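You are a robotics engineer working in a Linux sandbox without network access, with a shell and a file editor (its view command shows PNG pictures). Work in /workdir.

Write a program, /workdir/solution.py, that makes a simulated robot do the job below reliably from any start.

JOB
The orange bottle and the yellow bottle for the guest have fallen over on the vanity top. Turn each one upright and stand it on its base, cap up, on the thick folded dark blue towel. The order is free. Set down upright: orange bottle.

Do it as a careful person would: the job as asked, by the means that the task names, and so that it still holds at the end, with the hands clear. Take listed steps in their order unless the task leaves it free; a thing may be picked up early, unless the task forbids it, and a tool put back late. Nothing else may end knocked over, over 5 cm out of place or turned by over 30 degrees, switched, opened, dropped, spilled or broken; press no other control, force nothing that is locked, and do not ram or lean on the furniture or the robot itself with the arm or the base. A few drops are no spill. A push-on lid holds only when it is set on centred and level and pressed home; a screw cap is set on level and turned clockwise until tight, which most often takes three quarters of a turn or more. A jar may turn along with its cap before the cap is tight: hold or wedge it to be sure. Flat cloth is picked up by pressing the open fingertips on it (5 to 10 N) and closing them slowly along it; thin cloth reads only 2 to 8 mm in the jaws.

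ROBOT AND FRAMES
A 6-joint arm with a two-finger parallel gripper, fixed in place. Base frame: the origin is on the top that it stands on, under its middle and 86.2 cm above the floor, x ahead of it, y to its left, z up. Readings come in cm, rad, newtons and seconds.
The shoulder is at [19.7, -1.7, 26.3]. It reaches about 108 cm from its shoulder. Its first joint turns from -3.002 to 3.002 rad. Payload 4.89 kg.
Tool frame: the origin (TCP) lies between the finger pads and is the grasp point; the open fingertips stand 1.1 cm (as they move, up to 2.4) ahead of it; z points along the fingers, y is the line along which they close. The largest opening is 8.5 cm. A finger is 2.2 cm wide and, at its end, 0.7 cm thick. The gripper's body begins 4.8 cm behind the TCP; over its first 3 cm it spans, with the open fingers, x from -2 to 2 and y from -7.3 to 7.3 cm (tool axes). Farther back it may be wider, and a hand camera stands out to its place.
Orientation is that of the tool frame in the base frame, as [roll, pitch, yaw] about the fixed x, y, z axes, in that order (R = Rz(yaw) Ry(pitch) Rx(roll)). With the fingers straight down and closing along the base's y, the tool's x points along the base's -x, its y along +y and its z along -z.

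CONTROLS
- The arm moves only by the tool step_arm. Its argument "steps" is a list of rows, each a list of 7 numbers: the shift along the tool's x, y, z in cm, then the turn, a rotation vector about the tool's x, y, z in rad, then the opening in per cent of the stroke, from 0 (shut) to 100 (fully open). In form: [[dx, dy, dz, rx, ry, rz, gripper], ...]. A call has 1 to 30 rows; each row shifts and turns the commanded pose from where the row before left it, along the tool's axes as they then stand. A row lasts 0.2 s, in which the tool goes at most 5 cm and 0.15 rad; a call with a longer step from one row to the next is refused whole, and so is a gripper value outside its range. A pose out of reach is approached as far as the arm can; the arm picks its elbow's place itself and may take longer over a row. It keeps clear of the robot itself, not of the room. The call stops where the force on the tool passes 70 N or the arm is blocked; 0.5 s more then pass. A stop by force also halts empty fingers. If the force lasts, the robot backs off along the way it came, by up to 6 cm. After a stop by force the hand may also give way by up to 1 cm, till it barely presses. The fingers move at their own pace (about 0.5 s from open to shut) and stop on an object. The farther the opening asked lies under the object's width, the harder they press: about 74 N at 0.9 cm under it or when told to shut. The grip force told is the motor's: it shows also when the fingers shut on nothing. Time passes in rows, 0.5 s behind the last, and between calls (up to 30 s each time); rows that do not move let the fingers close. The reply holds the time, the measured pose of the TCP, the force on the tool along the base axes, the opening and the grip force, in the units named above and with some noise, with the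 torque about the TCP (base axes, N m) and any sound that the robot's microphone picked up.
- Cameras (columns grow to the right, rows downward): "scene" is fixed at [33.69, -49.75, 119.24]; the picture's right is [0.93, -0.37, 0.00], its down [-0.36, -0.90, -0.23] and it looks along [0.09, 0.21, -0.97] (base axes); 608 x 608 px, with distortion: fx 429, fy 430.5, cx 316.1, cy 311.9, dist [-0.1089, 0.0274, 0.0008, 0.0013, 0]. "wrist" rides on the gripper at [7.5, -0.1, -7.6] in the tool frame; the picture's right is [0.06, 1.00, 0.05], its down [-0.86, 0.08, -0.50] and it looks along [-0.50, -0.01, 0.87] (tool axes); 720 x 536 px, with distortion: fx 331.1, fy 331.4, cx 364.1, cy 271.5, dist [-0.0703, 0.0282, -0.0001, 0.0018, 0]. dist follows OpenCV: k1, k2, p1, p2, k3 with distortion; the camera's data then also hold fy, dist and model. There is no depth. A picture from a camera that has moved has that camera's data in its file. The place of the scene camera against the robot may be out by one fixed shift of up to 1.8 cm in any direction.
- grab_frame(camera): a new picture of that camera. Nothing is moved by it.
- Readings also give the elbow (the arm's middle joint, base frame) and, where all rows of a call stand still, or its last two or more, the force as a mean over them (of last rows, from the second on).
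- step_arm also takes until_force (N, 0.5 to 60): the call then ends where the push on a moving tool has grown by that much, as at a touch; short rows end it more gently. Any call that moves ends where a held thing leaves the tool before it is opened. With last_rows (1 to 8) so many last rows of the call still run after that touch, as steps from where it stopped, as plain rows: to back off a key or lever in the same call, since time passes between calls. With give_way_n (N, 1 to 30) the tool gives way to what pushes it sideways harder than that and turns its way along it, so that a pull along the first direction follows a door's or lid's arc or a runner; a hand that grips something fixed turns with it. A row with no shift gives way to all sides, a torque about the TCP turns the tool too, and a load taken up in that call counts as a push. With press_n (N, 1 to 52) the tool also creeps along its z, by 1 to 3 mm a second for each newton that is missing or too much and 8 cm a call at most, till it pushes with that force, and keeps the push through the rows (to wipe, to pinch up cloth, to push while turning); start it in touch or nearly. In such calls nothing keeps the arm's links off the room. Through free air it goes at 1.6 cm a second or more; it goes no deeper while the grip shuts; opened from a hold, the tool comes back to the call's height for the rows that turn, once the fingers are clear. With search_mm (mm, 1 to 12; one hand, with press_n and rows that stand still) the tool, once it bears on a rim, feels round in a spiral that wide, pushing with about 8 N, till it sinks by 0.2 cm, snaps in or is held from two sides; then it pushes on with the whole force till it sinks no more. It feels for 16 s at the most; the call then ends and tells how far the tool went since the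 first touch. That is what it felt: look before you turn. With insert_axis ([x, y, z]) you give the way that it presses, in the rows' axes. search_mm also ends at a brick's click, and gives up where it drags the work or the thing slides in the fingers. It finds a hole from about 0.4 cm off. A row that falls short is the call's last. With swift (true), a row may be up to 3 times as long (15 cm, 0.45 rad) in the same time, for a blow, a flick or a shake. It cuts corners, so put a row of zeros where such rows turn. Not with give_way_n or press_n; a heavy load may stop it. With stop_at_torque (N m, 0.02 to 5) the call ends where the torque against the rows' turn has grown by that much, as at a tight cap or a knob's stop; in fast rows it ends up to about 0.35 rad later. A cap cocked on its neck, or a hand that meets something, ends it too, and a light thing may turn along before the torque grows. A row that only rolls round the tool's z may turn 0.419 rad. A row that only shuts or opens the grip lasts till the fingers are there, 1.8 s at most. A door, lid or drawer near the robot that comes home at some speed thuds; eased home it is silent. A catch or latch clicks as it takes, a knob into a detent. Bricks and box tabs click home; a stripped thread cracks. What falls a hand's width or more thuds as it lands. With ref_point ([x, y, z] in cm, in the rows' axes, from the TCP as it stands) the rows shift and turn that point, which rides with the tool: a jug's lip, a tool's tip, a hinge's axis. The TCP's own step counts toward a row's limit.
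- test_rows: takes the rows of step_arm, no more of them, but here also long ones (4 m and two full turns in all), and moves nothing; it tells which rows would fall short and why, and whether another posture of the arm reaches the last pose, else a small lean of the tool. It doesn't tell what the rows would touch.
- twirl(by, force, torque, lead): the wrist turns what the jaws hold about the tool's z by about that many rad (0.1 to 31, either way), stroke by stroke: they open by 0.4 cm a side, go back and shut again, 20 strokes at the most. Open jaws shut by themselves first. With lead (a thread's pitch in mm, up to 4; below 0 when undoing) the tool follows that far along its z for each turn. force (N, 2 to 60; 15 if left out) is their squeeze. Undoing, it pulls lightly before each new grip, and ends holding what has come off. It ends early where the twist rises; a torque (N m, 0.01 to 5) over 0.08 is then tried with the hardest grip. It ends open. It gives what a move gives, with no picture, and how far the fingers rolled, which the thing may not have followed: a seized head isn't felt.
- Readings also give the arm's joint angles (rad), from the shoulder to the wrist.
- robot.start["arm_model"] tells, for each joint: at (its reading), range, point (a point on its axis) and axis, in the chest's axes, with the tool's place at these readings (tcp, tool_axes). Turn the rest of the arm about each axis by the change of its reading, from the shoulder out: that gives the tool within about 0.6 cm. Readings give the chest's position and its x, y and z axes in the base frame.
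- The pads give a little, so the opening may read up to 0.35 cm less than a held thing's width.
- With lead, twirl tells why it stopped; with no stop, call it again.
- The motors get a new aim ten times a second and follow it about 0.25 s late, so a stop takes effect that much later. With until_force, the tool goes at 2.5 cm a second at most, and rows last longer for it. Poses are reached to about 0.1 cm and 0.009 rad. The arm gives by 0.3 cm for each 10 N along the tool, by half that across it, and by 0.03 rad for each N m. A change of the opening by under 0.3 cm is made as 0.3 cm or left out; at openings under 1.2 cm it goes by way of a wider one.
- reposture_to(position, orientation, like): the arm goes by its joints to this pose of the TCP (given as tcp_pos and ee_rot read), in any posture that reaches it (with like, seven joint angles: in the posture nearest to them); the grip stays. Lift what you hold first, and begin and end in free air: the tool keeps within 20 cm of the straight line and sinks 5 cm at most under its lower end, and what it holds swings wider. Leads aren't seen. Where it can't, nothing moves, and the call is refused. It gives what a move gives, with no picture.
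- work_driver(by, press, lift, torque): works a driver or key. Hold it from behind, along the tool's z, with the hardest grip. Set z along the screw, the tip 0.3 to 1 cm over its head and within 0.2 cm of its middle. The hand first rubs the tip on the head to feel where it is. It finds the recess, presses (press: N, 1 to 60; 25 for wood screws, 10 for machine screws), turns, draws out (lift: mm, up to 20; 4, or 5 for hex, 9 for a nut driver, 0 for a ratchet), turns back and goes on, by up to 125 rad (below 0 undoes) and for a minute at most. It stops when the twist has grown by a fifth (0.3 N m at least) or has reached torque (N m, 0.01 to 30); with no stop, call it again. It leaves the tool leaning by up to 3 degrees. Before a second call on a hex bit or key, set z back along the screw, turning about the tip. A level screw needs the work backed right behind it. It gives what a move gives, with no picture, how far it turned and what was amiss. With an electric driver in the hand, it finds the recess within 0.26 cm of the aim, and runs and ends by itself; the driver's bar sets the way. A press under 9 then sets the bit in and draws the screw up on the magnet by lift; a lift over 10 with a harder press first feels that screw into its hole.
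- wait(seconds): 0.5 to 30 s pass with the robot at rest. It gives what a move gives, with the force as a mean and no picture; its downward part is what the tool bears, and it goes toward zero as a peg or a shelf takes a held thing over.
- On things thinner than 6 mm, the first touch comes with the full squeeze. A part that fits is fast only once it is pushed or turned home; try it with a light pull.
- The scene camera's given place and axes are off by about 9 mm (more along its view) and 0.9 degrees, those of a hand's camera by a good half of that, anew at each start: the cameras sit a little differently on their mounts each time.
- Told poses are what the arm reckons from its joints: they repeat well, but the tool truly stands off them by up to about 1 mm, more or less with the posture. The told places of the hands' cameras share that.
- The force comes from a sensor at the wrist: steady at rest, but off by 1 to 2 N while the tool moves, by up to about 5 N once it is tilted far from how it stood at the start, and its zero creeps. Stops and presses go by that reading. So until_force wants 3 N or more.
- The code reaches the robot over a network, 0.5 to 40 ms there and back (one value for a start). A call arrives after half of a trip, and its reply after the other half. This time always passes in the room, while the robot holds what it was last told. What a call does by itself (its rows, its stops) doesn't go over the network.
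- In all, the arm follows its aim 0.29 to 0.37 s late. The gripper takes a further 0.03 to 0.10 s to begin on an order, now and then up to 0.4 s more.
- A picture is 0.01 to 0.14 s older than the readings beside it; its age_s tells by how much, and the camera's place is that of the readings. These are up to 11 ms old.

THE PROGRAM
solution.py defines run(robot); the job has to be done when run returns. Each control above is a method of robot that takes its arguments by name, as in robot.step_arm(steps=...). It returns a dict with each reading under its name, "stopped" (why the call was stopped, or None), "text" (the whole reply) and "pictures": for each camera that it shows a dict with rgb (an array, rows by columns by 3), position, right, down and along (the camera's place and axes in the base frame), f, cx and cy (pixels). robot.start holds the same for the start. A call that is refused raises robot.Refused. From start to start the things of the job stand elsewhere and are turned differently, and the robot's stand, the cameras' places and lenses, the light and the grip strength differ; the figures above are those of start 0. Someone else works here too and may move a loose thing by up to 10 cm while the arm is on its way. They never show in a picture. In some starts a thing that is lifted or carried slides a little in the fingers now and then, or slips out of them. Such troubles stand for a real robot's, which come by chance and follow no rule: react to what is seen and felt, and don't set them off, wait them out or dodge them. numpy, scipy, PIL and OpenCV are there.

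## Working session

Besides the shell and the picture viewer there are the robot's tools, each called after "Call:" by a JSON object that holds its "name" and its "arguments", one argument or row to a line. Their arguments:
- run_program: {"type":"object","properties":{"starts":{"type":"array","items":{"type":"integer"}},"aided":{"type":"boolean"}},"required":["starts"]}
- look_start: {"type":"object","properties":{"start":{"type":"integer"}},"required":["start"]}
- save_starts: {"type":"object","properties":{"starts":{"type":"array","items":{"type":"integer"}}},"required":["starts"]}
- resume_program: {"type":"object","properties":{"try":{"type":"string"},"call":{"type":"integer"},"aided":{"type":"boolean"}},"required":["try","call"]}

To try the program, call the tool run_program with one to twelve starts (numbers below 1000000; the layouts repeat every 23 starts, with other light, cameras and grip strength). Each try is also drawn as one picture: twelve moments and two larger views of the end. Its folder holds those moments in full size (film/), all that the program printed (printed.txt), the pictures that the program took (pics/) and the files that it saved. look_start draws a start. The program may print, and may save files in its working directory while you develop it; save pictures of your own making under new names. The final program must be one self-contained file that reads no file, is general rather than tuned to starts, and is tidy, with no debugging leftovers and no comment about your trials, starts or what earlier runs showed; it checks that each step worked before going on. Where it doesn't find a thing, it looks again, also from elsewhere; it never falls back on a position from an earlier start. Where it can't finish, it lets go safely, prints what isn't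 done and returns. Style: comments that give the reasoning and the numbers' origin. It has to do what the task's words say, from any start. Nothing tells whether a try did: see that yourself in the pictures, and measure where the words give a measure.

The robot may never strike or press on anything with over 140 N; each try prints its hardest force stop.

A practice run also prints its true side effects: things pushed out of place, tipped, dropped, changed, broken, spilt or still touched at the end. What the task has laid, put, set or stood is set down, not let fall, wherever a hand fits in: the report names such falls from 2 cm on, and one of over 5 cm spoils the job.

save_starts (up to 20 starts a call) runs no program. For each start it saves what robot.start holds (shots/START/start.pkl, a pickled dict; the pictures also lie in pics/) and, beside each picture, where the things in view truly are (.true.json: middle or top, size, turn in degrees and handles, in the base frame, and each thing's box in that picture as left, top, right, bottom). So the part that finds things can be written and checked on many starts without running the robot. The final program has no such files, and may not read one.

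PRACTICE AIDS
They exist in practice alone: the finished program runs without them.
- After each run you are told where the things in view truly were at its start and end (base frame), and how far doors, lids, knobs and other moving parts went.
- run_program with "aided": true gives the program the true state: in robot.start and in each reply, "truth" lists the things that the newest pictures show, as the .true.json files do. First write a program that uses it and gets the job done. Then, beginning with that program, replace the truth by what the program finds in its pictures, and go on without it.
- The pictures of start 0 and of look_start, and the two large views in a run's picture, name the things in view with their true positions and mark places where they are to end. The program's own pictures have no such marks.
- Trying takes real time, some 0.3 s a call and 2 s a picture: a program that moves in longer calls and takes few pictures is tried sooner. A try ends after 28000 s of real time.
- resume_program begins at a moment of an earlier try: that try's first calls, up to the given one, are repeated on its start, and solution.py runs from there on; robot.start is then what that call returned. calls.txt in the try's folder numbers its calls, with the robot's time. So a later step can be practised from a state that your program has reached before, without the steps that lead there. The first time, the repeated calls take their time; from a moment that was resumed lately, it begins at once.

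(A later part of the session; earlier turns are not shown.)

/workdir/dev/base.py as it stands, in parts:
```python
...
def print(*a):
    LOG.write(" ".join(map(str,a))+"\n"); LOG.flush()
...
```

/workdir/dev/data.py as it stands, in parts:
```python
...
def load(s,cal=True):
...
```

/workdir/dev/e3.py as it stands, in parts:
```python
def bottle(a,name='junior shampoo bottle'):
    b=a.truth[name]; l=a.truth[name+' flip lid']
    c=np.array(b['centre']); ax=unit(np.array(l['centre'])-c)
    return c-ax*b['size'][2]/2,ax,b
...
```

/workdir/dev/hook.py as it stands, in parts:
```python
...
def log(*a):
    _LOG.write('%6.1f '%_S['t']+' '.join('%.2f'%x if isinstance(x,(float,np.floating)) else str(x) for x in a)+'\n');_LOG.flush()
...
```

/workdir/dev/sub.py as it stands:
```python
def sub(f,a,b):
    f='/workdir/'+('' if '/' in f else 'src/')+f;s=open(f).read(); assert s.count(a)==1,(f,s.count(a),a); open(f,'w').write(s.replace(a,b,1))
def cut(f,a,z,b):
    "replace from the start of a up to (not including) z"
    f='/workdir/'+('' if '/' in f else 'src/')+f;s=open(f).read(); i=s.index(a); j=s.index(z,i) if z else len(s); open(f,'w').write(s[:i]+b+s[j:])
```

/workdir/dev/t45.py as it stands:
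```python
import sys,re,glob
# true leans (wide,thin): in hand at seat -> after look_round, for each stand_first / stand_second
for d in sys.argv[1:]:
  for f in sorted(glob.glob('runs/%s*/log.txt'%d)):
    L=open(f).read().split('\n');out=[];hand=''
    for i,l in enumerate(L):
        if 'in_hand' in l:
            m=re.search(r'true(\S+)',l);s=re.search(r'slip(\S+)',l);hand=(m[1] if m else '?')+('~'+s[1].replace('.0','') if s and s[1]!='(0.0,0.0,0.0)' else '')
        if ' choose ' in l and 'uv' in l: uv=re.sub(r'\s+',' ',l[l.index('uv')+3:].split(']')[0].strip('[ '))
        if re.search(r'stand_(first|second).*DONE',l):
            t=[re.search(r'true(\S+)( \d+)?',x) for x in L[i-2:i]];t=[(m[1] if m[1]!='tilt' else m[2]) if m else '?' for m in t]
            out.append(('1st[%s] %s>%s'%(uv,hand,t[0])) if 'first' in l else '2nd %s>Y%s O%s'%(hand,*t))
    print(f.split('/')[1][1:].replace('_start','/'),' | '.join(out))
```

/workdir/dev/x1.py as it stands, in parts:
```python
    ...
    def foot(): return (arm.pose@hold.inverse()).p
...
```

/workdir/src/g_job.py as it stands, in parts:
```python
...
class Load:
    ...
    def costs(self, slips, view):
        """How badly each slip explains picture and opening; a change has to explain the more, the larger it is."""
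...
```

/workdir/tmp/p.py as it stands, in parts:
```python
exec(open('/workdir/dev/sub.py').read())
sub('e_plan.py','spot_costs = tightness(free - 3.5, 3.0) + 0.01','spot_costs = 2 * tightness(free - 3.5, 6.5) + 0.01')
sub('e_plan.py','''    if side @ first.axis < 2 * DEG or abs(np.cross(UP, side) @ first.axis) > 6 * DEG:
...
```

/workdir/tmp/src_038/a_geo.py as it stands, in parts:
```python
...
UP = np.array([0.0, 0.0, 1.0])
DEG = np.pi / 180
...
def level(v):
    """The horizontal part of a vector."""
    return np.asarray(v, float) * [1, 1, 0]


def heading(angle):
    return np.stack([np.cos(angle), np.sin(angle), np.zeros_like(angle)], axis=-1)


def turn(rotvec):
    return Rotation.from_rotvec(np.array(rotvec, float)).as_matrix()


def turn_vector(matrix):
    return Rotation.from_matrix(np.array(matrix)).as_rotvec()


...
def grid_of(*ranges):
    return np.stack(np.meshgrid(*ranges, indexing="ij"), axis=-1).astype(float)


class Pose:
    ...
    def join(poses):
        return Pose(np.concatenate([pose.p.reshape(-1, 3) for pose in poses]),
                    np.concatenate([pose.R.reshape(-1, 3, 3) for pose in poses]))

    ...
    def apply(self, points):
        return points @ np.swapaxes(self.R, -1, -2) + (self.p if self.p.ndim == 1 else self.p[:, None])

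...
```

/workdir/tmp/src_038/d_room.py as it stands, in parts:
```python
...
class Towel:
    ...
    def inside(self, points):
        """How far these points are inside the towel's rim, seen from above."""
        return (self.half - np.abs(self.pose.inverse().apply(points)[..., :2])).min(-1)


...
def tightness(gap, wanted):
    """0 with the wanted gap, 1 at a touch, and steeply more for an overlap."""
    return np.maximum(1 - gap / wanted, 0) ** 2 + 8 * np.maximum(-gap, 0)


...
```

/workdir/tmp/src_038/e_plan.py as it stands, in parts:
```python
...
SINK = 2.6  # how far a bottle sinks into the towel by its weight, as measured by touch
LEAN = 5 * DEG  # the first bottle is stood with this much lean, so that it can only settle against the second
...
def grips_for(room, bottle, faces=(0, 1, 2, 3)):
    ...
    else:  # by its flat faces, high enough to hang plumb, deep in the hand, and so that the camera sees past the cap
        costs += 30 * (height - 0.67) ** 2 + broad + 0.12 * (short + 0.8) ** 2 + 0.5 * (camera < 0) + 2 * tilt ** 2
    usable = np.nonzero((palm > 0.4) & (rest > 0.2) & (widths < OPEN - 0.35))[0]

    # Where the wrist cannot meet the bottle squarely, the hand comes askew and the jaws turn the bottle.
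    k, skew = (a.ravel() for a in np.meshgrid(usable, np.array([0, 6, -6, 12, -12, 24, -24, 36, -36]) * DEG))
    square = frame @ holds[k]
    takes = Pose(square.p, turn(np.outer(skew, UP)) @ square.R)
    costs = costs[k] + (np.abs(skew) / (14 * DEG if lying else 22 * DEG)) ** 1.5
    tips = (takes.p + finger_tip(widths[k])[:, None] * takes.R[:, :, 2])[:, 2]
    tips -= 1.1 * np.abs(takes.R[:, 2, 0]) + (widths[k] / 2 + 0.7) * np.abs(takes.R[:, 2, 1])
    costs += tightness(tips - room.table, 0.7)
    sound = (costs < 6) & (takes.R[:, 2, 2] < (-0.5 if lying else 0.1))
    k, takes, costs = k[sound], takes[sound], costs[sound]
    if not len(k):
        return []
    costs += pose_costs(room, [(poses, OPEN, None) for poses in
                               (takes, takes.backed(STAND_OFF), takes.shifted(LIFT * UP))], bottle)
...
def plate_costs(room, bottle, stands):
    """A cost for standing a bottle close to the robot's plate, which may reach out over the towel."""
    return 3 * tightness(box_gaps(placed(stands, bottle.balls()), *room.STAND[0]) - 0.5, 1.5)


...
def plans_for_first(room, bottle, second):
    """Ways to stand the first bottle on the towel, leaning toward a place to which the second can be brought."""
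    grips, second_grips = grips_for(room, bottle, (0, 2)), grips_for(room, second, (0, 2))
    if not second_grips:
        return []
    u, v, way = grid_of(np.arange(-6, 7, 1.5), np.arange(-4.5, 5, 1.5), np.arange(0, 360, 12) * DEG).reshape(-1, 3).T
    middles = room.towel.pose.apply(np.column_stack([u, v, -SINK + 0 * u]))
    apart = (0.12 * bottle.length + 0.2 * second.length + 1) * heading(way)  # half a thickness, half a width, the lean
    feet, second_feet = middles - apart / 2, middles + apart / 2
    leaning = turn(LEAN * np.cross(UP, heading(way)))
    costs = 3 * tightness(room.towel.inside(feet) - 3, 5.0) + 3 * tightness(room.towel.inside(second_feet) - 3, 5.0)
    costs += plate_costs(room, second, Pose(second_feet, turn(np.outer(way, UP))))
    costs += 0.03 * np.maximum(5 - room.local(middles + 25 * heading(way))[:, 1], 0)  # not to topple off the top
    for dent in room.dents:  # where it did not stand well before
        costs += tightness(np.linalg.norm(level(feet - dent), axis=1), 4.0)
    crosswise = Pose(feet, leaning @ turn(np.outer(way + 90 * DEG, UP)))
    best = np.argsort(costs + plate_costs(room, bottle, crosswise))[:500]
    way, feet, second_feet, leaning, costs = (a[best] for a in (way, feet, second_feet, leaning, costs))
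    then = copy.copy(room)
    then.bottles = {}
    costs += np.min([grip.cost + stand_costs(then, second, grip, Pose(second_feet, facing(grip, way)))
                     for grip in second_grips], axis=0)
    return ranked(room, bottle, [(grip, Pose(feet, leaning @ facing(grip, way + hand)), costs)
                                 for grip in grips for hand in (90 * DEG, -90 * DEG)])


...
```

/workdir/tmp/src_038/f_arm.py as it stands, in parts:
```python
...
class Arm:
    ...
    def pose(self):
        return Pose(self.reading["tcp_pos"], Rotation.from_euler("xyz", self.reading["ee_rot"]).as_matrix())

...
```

```bash
cd /workdir && cat > /tmp/e1.py <<'EOF'
exec(open('/workdir/dev/sub.py').read())
sub('e_plan.py',"    costs = costs[k] + (np.abs(skew) / (14 * DEG if lying else 22 * DEG)) ** 1.5\n",
"    costs = costs[k] + (1 + broad[k]) * (np.abs(skew) / (14 * DEG if lying else 22 * DEG)) ** 1.5\n")
EOF
python /tmp/e1.py; python dev/t45.py 036 037 038
```

```text
36/16 1st[3.75 0.5] (-9.6,5.7)~(4,1,-12)>(-9.1,6.6) | 2nd (-0.7,-0.3)~(4.5,0,0)>Y? O?
36/19 
36/6 1st[3.5 -0.17] (2.3,-5.6)~(5.5,0,0)>(4.0,-10.0) | 2nd (-1.8,-0.2)~(0,1,0)>Y(5.3,-3.8) O(2.8,1.5)
36/7 1st[0.43 2.63] (-1.8,-4.7)~(0,0.5,0)>(-0.0,-5.3) | 2nd (-0.6,1.3)>Y(-1.8,-1.2) O(-3.6,2.0)
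37/16 1st[3.54 1.22] (-3.6,5.6)~(2.5,0.5,0)>(0.3,6.6) | 2nd (0.2,-0.7)~(6,-0.5,0)>Y(2.2,5.0) O(-0.6,-0.9)
37/17 1st[3.06 0.55] (-2.7,-4.6)>(-2.6,-4.6) | 2nd (-0.3,0.6)>Y(-1.3,2.8) O(-2.7,1.0)
37/18 1st[-3.26 1.16] (-0.0,-4.9)>(-0.1,-4.9) | 2nd (0.6,-0.6)>Y(5.4,-2.4) O(3.6,-0.7)
37/19 1st[3.51 -0.12] (-0.5,4.8)>(-1.2,6.3) | 2nd (-0.1,0.6)>Y(-3.5,2.9) O(-3.3,2.6)
37/2 1st[-3.58 0.87] (-0.0,-4.8)>(1.8,-6.3) | 2nd (2.0,-2.3)~(4.5,0.5,0)>Y(3.6,-8.6) O?
37/20 1st[3.23 0.72] (-0.1,5.9)~(2.5,0.5,0)>(1.1,7.2)
37/21 1st[3.62 1.27] (-3.3,-5.2)~(0,0.5,0)>(-4.6,-7.1) | 2nd (-0.6,0.4)~(5.5,0,0)>Y? O(-1.0,5.3)
37/22 1st[-3.53 0.52] (-1.0,-5.2)~(0.5,0.5,0)>(-1.0,-5.2) | 2nd (-3.5,-0.0)~(0,1,0)>Y(-1.5,-1.6) O(-0.7,1.7)
38/11 1st[3.71 -0.62] (0.0,-5.1)>(4.3,-6.2) | 1st[3.75 1.66] (-0.0,-4.4)>(-0.0,-4.4) | 2nd (0.0,0.0)>Y(0.5,-1.5) O(-2.8,0.1)
38/2 1st[-3.36 1.54] (-0.3,-5.4)~(2,0,0)>(-0.6,-6.6) | 2nd (0.0,0.0)~(1,0.5,0)>Y(-3.6,-6.4) O(-1.3,-1.3)
38/20 1st[3.23 0.72] (-2.6,5.7)~(1,0.5,0)>(-0.2,7.1) | 2nd (2.5,0.7)~(0,0.5,0)>Y(0.1,2.1) O(-0.3,2.0)
38/21 1st[3.65 1.24] (-0.9,-5.1)>(-0.8,-5.1) | 2nd (1.6,0.3)~(-0.5,1,0)>Y(-9.7,-2.9) O(-0.9,-0.8)
38/6 1st[3.52 -0.2] (-2.8,-5.0)~(1,0.5,0)>(3.4,-5.3) | 1st[5. 1.89] (-1.6,-5.4)~(0.5,0.5,0)>(7.0,-5.9) | 1st[5.01 -1.81] (-0.0,-5.0)>(-2.6,-5.5) | 2nd (-0.6,-0.1)>Y(-6.5,-2.8) O(-4.6,-1.5)
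38/8 1st[-3.48 0.49] (0.3,-6.1)>(6.4,-6.4) | 1st[-4.99 -1.91] (0.2,-4.8)>(3.7,-6.3) | 2nd (0.5,1.1)~(1,1.5,0)>Y(7.2,-0.9) O(-2.0,2.9)
```

```bash
cd /workdir && cat > dev/t54.py <<'EOF'
# true leans of the standing bottles in the towel's true frame, after each stand_first / stand_second
import sys,re,glob,pickle,numpy as np
rows=[]
for d in sys.argv[1:]:
  for f in sorted(glob.glob('runs/%s*/log.txt'%d)):
    L=open(f).read().split('\n');sn=[]
    for l in L:
        m=re.search(r'snap (\d+) wrist',l)
        if m: sn.append(int(m[1]))
        m=re.search(r'stand_(first|second).*DONE',l)
        if m:
            T={}
            for k in sn[-4:]:
                for t in pickle.load(open(f.replace('log.txt','snap%03d.pkl'%k),'rb')).get('truth') or []: T[t['name']]=t
            T0={t['name']:t for k in range(0,12) for t in pickle.load(open(f.replace('log.txt','snap%03d.pkl'%k),'rb')).get('truth') or []}
            try: tw=T0['folded hand towel'];b=T['junior shampoo bottle'];lid=T['junior shampoo bottle flip lid']
            except KeyError: continue
            if not rows: print(tw)
            a=np.radians(tw.get('turn',tw.get('yaw',0)));R=np.array([[np.cos(a),-np.sin(a),0],[np.sin(a),np.cos(a),0],[0,0,1]])
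            c=np.array(b['centre']);z=np.array(lid['centre'])-c;z/=np.linalg.norm(z);foot=(c-z*b['size'][2]/2-tw['centre'])@R;z=z@R;x=np.array(lid['axis'])@R
            if x[1]<0:x=-x
            x[2]=0;x/=np.linalg.norm(x)
            if z[2]>.9: rows.append((m[1],foot[1]/tw['size'][1]*2,foot[0]/tw['size'][0]*2,np.degrees(np.arctan2(x[1],x[0])),np.degrees(z@x),f.split('/')[1][1:].replace('_start','/')))
for k in('first','second'):
    print(k,'v u yaw lean:',' | '.join('%.2f %.2f %.0f %+.0f'%r[1:5] for r in sorted(rows) if r[0]==k))
EOF
python dev/t54.py 033 034 036 037 038
```

```text
{'name': 'folded hand towel', 'centre': [36.3, -4.5, 2.1], 'corners': [[45.3, -16.9, 3.8], [51.0, -0.3, 3.7], [27.4, 7.8, 3.8], [21.7, -8.8, 3.7]], 'top_z': 5.0}Traceback (most recent call last):
  File "/workdir/dev/t54.py", line 23, in <module>
    if z[2]>.9: rows.append((m[1],foot[1]/tw['size'][1]*2,foot[0]/tw['size'][0]*2,np.degrees(np.arctan2(x[1],x[0])),np.degrees(z@x),f.split('/')[1][1:].replace('_start','/')))
                                          ~~^^^^^^^^
KeyError: 'size'
```

```bash
cd /workdir && python - <<'EOF'
exec(open('/workdir/dev/sub.py').read())
sub('dev/t54.py',"a=np.radians(tw.get('turn',tw.get('yaw',0)));","C=np.array(tw['corners']);e1=(C[0]+C[1]-C[2]-C[3])/2;e2=(C[1]+C[2]-C[0]-C[3])/2;e1,e2=sorted([e1,e2],key=lambda e:-e@e);tw['size']=[np.linalg.norm(e1),np.linalg.norm(e2)];a=np.arctan2(e1[1],e1[0]);")
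sub('dev/t54.py',"            if not rows: print(tw)\n","")
EOF
python dev/t54.py 033 034 036 037 038
```

```text
first v u yaw lean: -0.44 -0.32 100 +9 | -0.33 0.20 145 -0 | -0.32 0.17 145 -1 | -0.24 -0.31 109 -0 | -0.24 -0.44 92 +4 | -0.20 -0.44 99 +7 | -0.19 -0.28 103 +0 | -0.17 -0.26 103 -1 | -0.17 -0.33 92 -0 | -0.14 -0.29 108 -1 | -0.12 -0.29 107 -5 | -0.10 -0.32 100 +0 | -0.03 -0.22 95 +4 | -0.03 -0.39 94 +4 | -0.01 -0.29 100 -3 | 0.00 -0.27 85 +3 | 0.03 -0.25 87 +1 | 0.05 -0.33 73 +6 | 0.06 -0.44 85 -0 | 0.08 -0.29 87 -1 | 0.08 -0.28 83 +2 | 0.09 -0.28 87 +3 | 0.09 -0.24 85 -0 | 0.10 -0.30 81 +4 | 0.10 -0.31 81 +4 | 0.12 -0.32 81 +4 | 0.12 -0.27 72 -0 | 0.14 -0.28 84 +1 | 0.15 -0.30 81 -1 | 0.16 -0.18 73 -3 | 0.16 -0.25 74 -3 | 0.20 -0.29 81 -4 | 0.23 -0.25 68 -1 | 0.25 -0.43 87 -3 | 0.36 0.21 29 +0
second v u yaw lean: -0.34 0.19 144 -2 | -0.31 0.17 145 -2 | -0.24 -0.31 108 -2 | -0.22 -0.45 93 +7 | -0.19 -0.27 103 -0 | -0.18 -0.33 92 +0 | -0.14 -0.25 117 -2 | -0.13 -0.29 107 -10 | -0.11 -0.31 100 -0 | -0.03 -0.39 93 +5 | -0.01 -0.21 96 +11 | 0.01 -0.26 85 +3 | 0.01 -0.29 100 -1 | 0.03 -0.24 88 +4 | 0.07 -0.44 86 +6 | 0.07 -0.28 83 +4 | 0.09 -0.26 84 +5 | 0.11 -0.32 81 +7 | 0.12 -0.28 72 +5 | 0.13 -0.29 84 +1 | 0.15 -0.17 73 -8 | 0.16 -0.29 81 -2 | 0.20 -0.29 81 -5 | 0.24 -0.25 68 -4 | 0.25 -0.43 85 -7 | 0.38 0.22 29 +0
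```

```bash
cd /workdir && cat > /tmp/e1.py <<'EOF'
exec(open('/workdir/dev/sub.py').read())
cut('e_plan.py',"    u, v, way = grid_of(np.arange(-6, 7, 1.5)","    costs += plate_costs(room, second",'''    towel = room.towel
    u, v, slant = grid_of(np.arange(-5, 6) * towel.half[0] / 8.5, np.arange(-4, 5) * towel.half[1] / 6,
                          np.arange(0, 360, 11.25) * DEG).reshape(-1, 3).T
    way = slant + turn_vector(towel.pose.R)[2]
    feet = towel.pose.apply(np.column_stack([u, v, -SINK + 0 * u]))
    apart = (0.12 * bottle.length + 0.2 * second.length + 1) * heading(way)  # half a thickness, half a width, the lean
    middles, second_feet = feet + apart / 2, feet + apart
    leaning = turn(LEAN * np.cross(UP, heading(way)))
    costs = 3 * tightness(towel.inside(feet) - 3, 5.0) + 3 * tightness(towel.inside(second_feet) - 3, 5.0)
    # The towel bears the pair most evenly across its middle, on a diagonal.
    costs += 3 * np.cos(2 * slant) ** 2 + 0.2 * np.linalg.norm(level(middles - towel.pose.p), axis=1)
''')
EOF
python /tmp/e1.py; ./build.sh dev
```

```text
(no output)
```

Call:
{"name": "run_program", "arguments": {
  "starts": [8,11,18,15,19,14,10,3],
  "aided": true
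}}

```text
start 8: the program ran to its end; ended at 1205 s after 708 calls; force stops 0; side effects: cream cleaner tipped; cream cleaner was pushed out of place; face cloth was pushed out of place; picture: runs/039_start8/film.png
truly, at the start (base frame, cm): shower gel bottle middle [54.1, 23.2, 1.8], turned -101.0 degrees; folded hand towel middle [45.7, 4.9, 1.8]; junior shampoo bottle middle [89.7, 30.2, 17.6], turned -175.0 degrees; cream cleanser flip lid middle [85.0, 1.2, 20.4], turned to -0.0 degrees (shut 0.0, open 150.0); cream cleanser middle [84.9, 1.2, 9.6], turned 76.0 degrees
truly, at the end (base frame, cm): shower gel bottle middle [44.0, 2.7, 11.1], turned 69.0 degrees; folded hand towel middle [45.7, 4.9, 1.3]; junior shampoo bottle middle [46.2, 8.0, 12.2], turned -22.0 degrees; junior shampoo bottle flip lid middle [45.8, 7.7, 22.9], turned to -0.0 degrees (shut 0.0, open 150.0); shower gel bottle flip lid middle [43.4, 2.6, 20.7], turned to -0.0 degrees (shut 0.0, open 150.0); measuring jug middle [7.6, 25.0, 6.6], turned 62.0 degrees; scrubbing brush middle [70.2, 18.0, 3.5], turned -78.0 degrees; bath salts lid middle [27.7, 53.9, 7.3], turned -166.0 degrees; toilet roll middle [64.9, 40.9, 4.0], turned -145.0 degrees
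truly, parts that move: cream cleanser flip lid turns from 0 (shut) to 150 (open) degrees: -0 at the start, -0 to -0 on the way, 0 at the end; junior shampoo bottle flip lid turns from 0 (shut) to 150 (open) degrees: -0 at the start, -0 to -0 on the way, -0 at the end; shower gel bottle flip lid turns from 0 (shut) to 150 (open) degrees: 0 at the start, 0 to 0.1 on the way, -0 at the end; hair dryer switch slides from 0 (shut) to 18 (open) mm: -0 at the start, -0 to -0 on the way, -0 at the end; right mirror door turns from 0 (shut) to 105 (open) degrees: 0 at the start, 0 to 0 on the way, 0 at the end; top right vanity drawer slides from 0 (shut) to 615 (open) mm: 0 at the start, 0 to 0 on the way, 0 at the end; toothbrush button slides from 0 (shut) to 2 (open) mm: -0 at the start, -0 to -0 on the way, -0 at the end; left mirror door turns from 0 (shut) to 105 (open) degrees: 0 at the start, 0 to 0 on the way, 0 at the end

start 11: the program ran to its end; ended at 292 s after 176 calls; force stops 0; side effects: none; picture: runs/039_start11/film.png
truly, at the start (base frame, cm): shower gel bottle middle [59.9, 1.9, 1.5], turned 85.0 degrees; folded hand towel middle [35.6, 0.5, 1.7]; junior shampoo bottle middle [95.4, 18.0, 18.6], turned 178.0 degrees; shower gel bottle flip lid middle [49.5, 2.8, 1.5], turned to 0.0 degrees (shut 0.0, open 150.0); toilet roll middle [65.1, 24.4, 4.4], turned 68.0 degrees
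truly, at the end (base frame, cm): shower gel bottle middle [37.6, -1.9, 11.7], turned 132.0 degrees; folded hand towel middle [35.5, 0.6, 1.2]; junior shampoo bottle middle [33.7, 3.5, 12.5], turned 43.0 degrees; junior shampoo bottle flip lid middle [34.6, 3.3, 24.1], turned to -0.0 degrees (shut 0.0, open 150.0); shower gel bottle flip lid middle [37.2, -1.5, 22.2], turned to -0.0 degrees (shut 0.0, open 150.0); face cloth middle [35.7, 28.6, -0.6], its own corners [[50.8, 43.0, -0.7], [21.7, 44.3, -0.4], [20.7, 14.3, -0.6], [50.4, 14.0, -0.4]], 100% lying open; toilet roll middle [65.1, 24.4, 4.4], turned 68.0 degrees
truly, parts that move: shower gel bottle flip lid turns from 0 (shut) to 150 (open) degrees: 0 at the start, 0 to 0 on the way, -0 at the end; junior shampoo bottle flip lid turns from 0 (shut) to 150 (open) degrees: -0 at the start, -0 to -0 on the way, -0 at the end; hair dryer switch slides from 0 (shut) to 19 (open) mm: -0 at the start, -0 to -0 on the way, -0 at the end; toothbrush button slides from 0 (shut) to 2 (open) mm: -0 at the start, -0 to -0 on the way, -0 at the end

start 18: the program ran to its end; ended at 263 s after 163 calls; force stops 0; side effects: spare shampoo tipped; picture: runs/039_start18/film.png
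truly, at the start (base frame, cm): shower gel bottle middle [50.2, 13.0, 1.8], turned -98.0 degrees; folded hand towel middle [38.1, -1.9, 2.1]; junior shampoo bottle middle [89.6, 18.0, 18.0], turned 176.0 degrees; right mirror door middle [58.1, 46.3, 67.4], turned to 0.0 degrees (shut 0.0, open 105.0); shower gel bottle flip lid middle [40.8, 14.4, 1.8], turned to 0.0 degrees (shut 0.0, open 150.0); left mirror door middle [18.5, 49.2, 67.4], turned to 0.0 degrees (shut 0.0, open 105.0); face cloth middle [30.7, 30.2, -0.2], its own corners [[45.9, 44.2, -0.2], [17.2, 46.2, 0.0], [15.3, 16.4, -0.2], [44.8, 15.2, -0.1]], 100% lying open
truly, at the end (base frame, cm): shower gel bottle middle [56.6, 7.4, 8.5], turned 3.0 degrees; folded hand towel middle [38.1, -1.9, 2.1]; junior shampoo bottle middle [105.9, 42.2, 1.9], turned -132.0 degrees; right mirror door middle [58.1, 46.3, 67.4], turned to 0.0 degrees (shut 0.0, open 105.0); shower gel bottle flip lid middle [56.6, 7.4, 18.0], turned to -0.0 degrees (shut 0.0, open 150.0); hair dryer switch middle [91.5, 26.7, 4.5], slid to 0.0 (shut 0.0, open 1.9); hair dryer middle [87.0, 24.9, 2.7], turned 178.0 degrees
truly, parts that move: right mirror door turns from 0 (shut) to 105 (open) degrees: 0 at the start, 0 to 0 on the way, 0 at the end; shower gel bottle flip lid turns from 0 (shut) to 150 (open) degrees: 0 at the start, 0 to 0.1 on the way, -0 at the end; left mirror door turns from 0 (shut) to 105 (open) degrees: 0 at the start, 0 to 0 on the way, 0 at the end; junior shampoo bottle flip lid turns from 0 (shut) to 150 (open) degrees: -0 at the start, -0 to -0 on the way, 0 at the end; hair dryer switch slides from 0 (shut) to 19 (open) mm: 0 at the start, 0 to 0 on the way, 0 at the end; toothbrush button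 slides from 0 (shut) to 2 (open) mm: -0 at the start, -0 to -0 on the way, -0 at the end
Not done: the yellow bottle was not seen to stand on the towel (no way was found to move the yellow bottle).
Not done: the orange bottle was not seen to stand on the towel (no way was found to move the yellow bottle).

start 15: the program ran to its end; ended at 284 s after 172 calls; force stops 0; side effects: none; picture: runs/039_start15/film.png
truly, at the start (base frame, cm): shower gel bottle middle [53.4, -17.2, 2.2], turned 91.0 degrees; folded hand towel middle [84.8, -0.7, 2.6]; junior shampoo bottle middle [14.7, -26.2, 18.7], turned 1.0 degrees; junior shampoo bottle flip lid middle [14.7, -26.3, 29.4], turned to -0.0 degrees (shut 0.0, open 150.0); scrubbing brush middle [36.9, -14.7, 4.5], turned 91.0 degrees; shower gel bottle flip lid middle [63.0, -17.0, 2.3], turned to 0.0 degrees (shut 0.0, open 150.0); bath salts lid middle [41.4, 5.1, 8.6], turned 51.0 degrees; wide-tooth comb middle [55.0, -49.3, 0.4], turned 1.0 degrees; hair dryer middle [18.1, -33.1, 3.2], turned 1.0 degrees; right mirror door middle [49.4, -52.5, 69.6], turned to 0.0 degrees (shut 0.0, open 105.0); bath salts jar middle [41.4, 5.1, 4.5], turned 51.0 degrees; tissue middle [34.3, -55.7, 3.6], its own corners [[24.8, -61.9, 3.0], [44.7, -60.2, 3.0], [44.4, -56.2, 7.0], [24.5, -57.9, 7.1]], 55% lying open
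truly, at the end (base frame, cm): shower gel bottle middle [82.1, -0.9, 11.8], turned -157.0 degrees; folded hand towel middle [84.9, -0.7, 2.2]; junior shampoo bottle middle [87.9, 1.0, 12.8], turned 115.0 degrees; junior shampoo bottle flip lid middle [87.6, 0.6, 23.4], turned to -0.0 degrees (shut 0.0, open 150.0); shower gel bottle flip lid middle [82.5, -0.6, 21.4], turned to -0.0 degrees (shut 0.0, open 150.0)
truly, parts that move: junior shampoo bottle flip lid turns from 0 (shut) to 150 (open) degrees: -0 at the start, -0 to -0 on the way, -0 at the end; shower gel bottle flip lid turns from 0 (shut) to 150 (open) degrees: 0 at the start, 0 to 0 on the way, -0 at the end; right mirror door turns from 0 (shut) to 105 (open) degrees: 0 at the start, 0 to 0 on the way, 0 at the end; top left vanity drawer slides from 0 (shut) to 660 (open) mm: 0 at the start, 0 to 0 on the way, 0 at the end; second left vanity drawer slides from 0 (shut) to 660 (open) mm: 0 at the start, 0 to 0 on the way, 0 at the end; hair dryer switch slides from 0 (shut) to 19 (open) mm: -0 at the start, -0 to -0 on the way, -0 at the end; toothbrush button slides from 0 (shut) to 2 (open) mm: -0 at the start, -0 to -0 on the way, -0 at the end; top right vanity drawer slides from 0 (shut) to 660 (open) mm: 0 at the start, 0 to 0 on the way, 0 at the end

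start 19: the program ran to its end; ended at 296 s after 179 calls; force stops 0; side effects: none; picture: runs/039_start19/film.png
truly, at the start (base frame, cm): shower gel bottle middle [6.7, -59.2, 1.5], turned -10.0 degrees; folded hand towel middle [5.9, -30.0, 1.9]; junior shampoo bottle middle [21.1, -100.6, 17.9], turned 86.0 degrees; bath salts lid middle [56.6, -44.3, 7.6], turned 57.0 degrees; face cloth middle [32.9, -42.5, -0.3], its own corners [[46.8, -58.1, -0.2], [48.7, -29.2, -0.2], [19.4, -27.4, -0.3], [18.2, -56.5, -0.2]], 100% lying open; wide-tooth comb middle [46.3, -63.8, -0.2], turned 88.0 degrees; bath salts jar middle [56.6, -44.3, 3.7], turned 57.0 degrees; toilet roll middle [35.7, -82.5, 4.3], turned -156.0 degrees; right mirror door middle [49.0, -69.5, 66.3], turned to 0.0 degrees (shut 0.0, open 105.0); teaspoon middle [59.7, -60.1, 0.1], turned 69.0 degrees; shower gel bottle flip lid middle [8.3, -49.6, 1.6], turned to 0.0 degrees (shut 0.0, open 150.0); lid middle [60.9, -29.3, 4.3], turned -44.0 degrees; left mirror door middle [51.7, -30.5, 66.3], turned to 0.0 degrees (shut 0.0, open 105.0); tissue middle [50.9, -84.2, 2.9], its own corners [[56.1, -93.8, 2.3], [56.0, -74.6, 2.3], [52.2, -74.6, 6.3], [52.3, -93.8, 6.3]], 55% lying open
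truly, at the end (base frame, cm): shower gel bottle middle [6.4, -34.2, 11.2], turned 108.0 degrees; folded hand towel middle [5.9, -30.0, 1.5]; junior shampoo bottle middle [5.1, -28.3, 12.0], turned 18.0 degrees; shower gel bottle flip lid middle [6.1, -33.5, 20.9], turned to -0.0 degrees (shut 0.0, open 150.0); junior shampoo bottle flip lid middle [5.3, -28.6, 22.8], turned to -0.0 degrees (shut 0.0, open 150.0)
truly, parts that move: right mirror door turns from 0 (shut) to 105 (open) degrees: 0 at the start, 0 to 0 on the way, 0 at the end; shower gel bottle flip lid turns from 0 (shut) to 150 (open) degrees: 0 at the start, 0 to 0 on the way, -0 at the end; left mirror door turns from 0 (shut) to 105 (open) degrees: 0 at the start, 0 to 0 on the way, 0 at the end; junior shampoo bottle flip lid turns from 0 (shut) to 150 (open) degrees: -0 at the start, -0 to -0 on the way, -0 at the end; hair dryer switch slides from 0 (shut) to 19 (open) mm: -0 at the start, -0 to -0 on the way, -0 at the end; toothbrush button slides from 0 (shut) to 2 (open) mm: -0 at the start, -0 to -0 on the way, -0 at the end; spray bottle trigger turns from 0 (shut) to 20 (open) degrees: -0 at the start, -0 to -0 on the way, -0 at the end

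start 14: the program ran to its end; ended at 289 s after 173 calls; force stops 0; side effects: none; picture: runs/039_start14/film.png
truly, at the start (base frame, cm): shower gel bottle middle [59.3, 16.6, 1.2], turned 92.0 degrees; folded hand towel middle [40.1, 6.5, 1.6]; junior shampoo bottle middle [102.0, 37.9, 17.7], turned -175.0 degrees
truly, at the end (base frame, cm): shower gel bottle middle [41.7, 7.8, 11.0], turned -134.0 degrees; folded hand towel middle [40.1, 6.4, 1.2]; junior shampoo bottle middle [37.1, 3.8, 12.0], turned -46.0 degrees; junior shampoo bottle flip lid middle [37.3, 4.3, 22.7], turned to -0.0 degrees (shut 0.0, open 150.0); shower gel bottle flip lid middle [41.3, 7.5, 20.7], turned to -0.0 degrees (shut 0.0, open 150.0)
truly, parts that move: junior shampoo bottle flip lid turns from 0 (shut) to 150 (open) degrees: -0 at the start, -0 to -0 on the way, -0 at the end; right mirror door turns from 0 (shut) to 105 (open) degrees: 0 at the start, 0 to 0 on the way, 0 at the end; shower gel bottle flip lid turns from 0 (shut) to 150 (open) degrees: 0 at the start, 0 to 0 on the way, -0 at the end; top left vanity drawer slides from 0 (shut) to 647 (open) mm: 0 at the start, 0 to 0 on the way, 0 at the end; top right vanity drawer slides from 0 (shut) to 647 (open) mm: 0 at the start, 0 to 0 on the way, 0 at the end; toothbrush button slides from 0 (shut) to 2 (open) mm: -0 at the start, -0 to -0 on the way, -0 at the end; spray bottle trigger turns from 0 (shut) to 20 (open) degrees: -0 at the start, -0 to -0 on the way, -0 at the end

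start 10: the program ran to its end; ended at 276 s after 169 calls; force stops 0; side effects: none; picture: runs/039_start10/film.png
truly, at the start (base frame, cm): shower gel bottle middle [56.7, 5.3, 3.2], turned 86.0 degrees; folded hand towel middle [36.3, -4.5, 2.1]; junior shampoo bottle middle [98.9, 15.5, 18.9], turned 175.0 degrees; shower gel bottle flip lid middle [46.3, 5.6, 3.2], turned to 0.0 degrees (shut 0.0, open 150.0); toilet roll middle [64.3, 23.9, 4.5], turned 112.0 degrees; face cloth middle [40.0, 28.7, -0.2], its own corners [[55.6, 42.3, -0.4], [26.8, 44.9, -0.1], [24.4, 15.1, -0.2], [53.9, 13.5, -0.1]], 100% lying open; scrubbing brush middle [77.5, 6.5, 3.8], turned -88.0 degrees
truly, at the end (base frame, cm): shower gel bottle middle [40.4, -2.9, 12.4], turned -164.0 degrees; folded hand towel middle [36.3, -4.5, 1.6]; junior shampoo bottle middle [34.2, -4.8, 13.4], turned -75.0 degrees; junior shampoo bottle flip lid middle [34.9, -4.5, 25.0], turned to -0.0 degrees (shut 0.0, open 150.0); shower gel bottle flip lid middle [40.1, -2.8, 22.9], turned to -0.0 degrees (shut 0.0, open 150.0)
truly, parts that move: shower gel bottle flip lid turns from 0 (shut) to 150 (open) degrees: 0 at the start, 0 to 0 on the way, -0 at the end; junior shampoo bottle flip lid turns from 0 (shut) to 150 (open) degrees: -0 at the start, -0 to -0 on the way, -0 at the end; top left vanity drawer slides from 0 (shut) to 645 (open) mm: 0 at the start, 0 to 0 on the way, 0 at the end; second left vanity drawer slides from 0 (shut) to 645 (open) mm: -0 at the start, -0 to -0 on the way, -0 at the end; hair dryer switch slides from 0 (shut) to 19 (open) mm: -0 at the start, -0 to -0 on the way, -0 at the end; top right vanity drawer slides from 0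 (shut) to 645 (open) mm: 0 at the start, 0 to 0 on the way, 0 at the end; toothbrush button slides from 0 (shut) to 2 (open) mm: -0 at the start, -0 to -0 on the way, -0 at the end

start 3: the program ran to its end; ended at 440 s after 266 calls; force stops 0; side effects: none; picture: runs/039_start3/film.png
truly, at the start (base frame, cm): shower gel bottle middle [69.9, 11.8, 2.3], turned 101.0 degrees; folded hand towel middle [36.6, 4.9, 2.5]; junior shampoo bottle middle [105.6, 33.8, 19.1], turned -177.0 degrees; face cloth middle [46.1, 38.2, 0.3], its own corners [[60.0, 54.0, 0.9], [30.9, 52.3, 0.4], [32.7, 22.8, 0.3], [61.9, 25.3, 0.4]], 100% lying open; measuring jug middle [20.5, 33.2, 7.5], turned -8.0 degrees; bath salts lid middle [37.9, 62.8, 8.3], turned 151.0 degrees; left mirror door middle [31.8, 55.4, 67.3], turned to 0.0 degrees (shut 0.0, open 105.0); bath salts jar middle [37.9, 62.8, 4.4], turned 151.0 degrees; spray bottle middle [14.1, 54.7, 14.0], turned 73.0 degrees; teaspoon middle [56.1, 60.6, 0.7], turned -144.0 degrees; lid middle [25.7, 64.0, 5.0], turned -21.0 degrees
truly, at the end (base frame, cm): shower gel bottle middle [39.6, 4.2, 12.6], turned 174.0 degrees; folded hand towel middle [36.5, 4.9, 2.1]; junior shampoo bottle middle [33.3, 5.1, 13.5], turned -96.0 degrees; junior shampoo bottle flip lid middle [33.9, 4.9, 24.9], turned to -0.0 degrees (shut 0.0, open 150.0); shower gel bottle flip lid middle [39.3, 4.2, 22.9], turned to -0.0 degrees (shut 0.0, open 150.0); measuring jug middle [20.5, 33.2, 7.5], turned -8.0 degrees; face cloth middle [46.1, 38.2, 0.3], its own corners [[60.0, 54.0, 0.9], [30.9, 52.3, 0.4], [32.7, 22.8, 0.3], [61.9, 25.3, 0.4]], 100% lying open; spray bottle trigger middle [13.0, 51.1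, 23.3], turned to -0.0 degrees (shut 0.0, open 20.0)
truly, parts that move: left mirror door turns from 0 (shut) to 105 (open) degrees: 0 at the start, 0 to 0 on the way, 0 at the end; junior shampoo bottle flip lid turns from 0 (shut) to 150 (open) degrees: -0 at the start, -0 to -0 on the way, -0 at the end; right mirror door turns from 0 (shut) to 105 (open) degrees: 0 at the start, 0 to 0 on the way, 0 at the end; shower gel bottle flip lid turns from 0 (shut) to 150 (open) degrees: 0 at the start, 0 to 0 on the way, -0 at the end; top left vanity drawer slides from 0 (shut) to 638 (open) mm: 0 at the start, 0 to 0 on the way, 0 at the end; second left vanity drawer slides from 0 (shut) to 638 (open) mm: -0 at the start, -0 to -0 on the way, -0 at the end; hair dryer switch slides from 0 (shut) to 19 (open) mm: -0 at the start, -0 to -0 on the way, -0 at the end; toothbrush button slides from 0 (shut) to 2 (open) mm: -0 at the start, -0 to -0 on the way, -0 at the end
```

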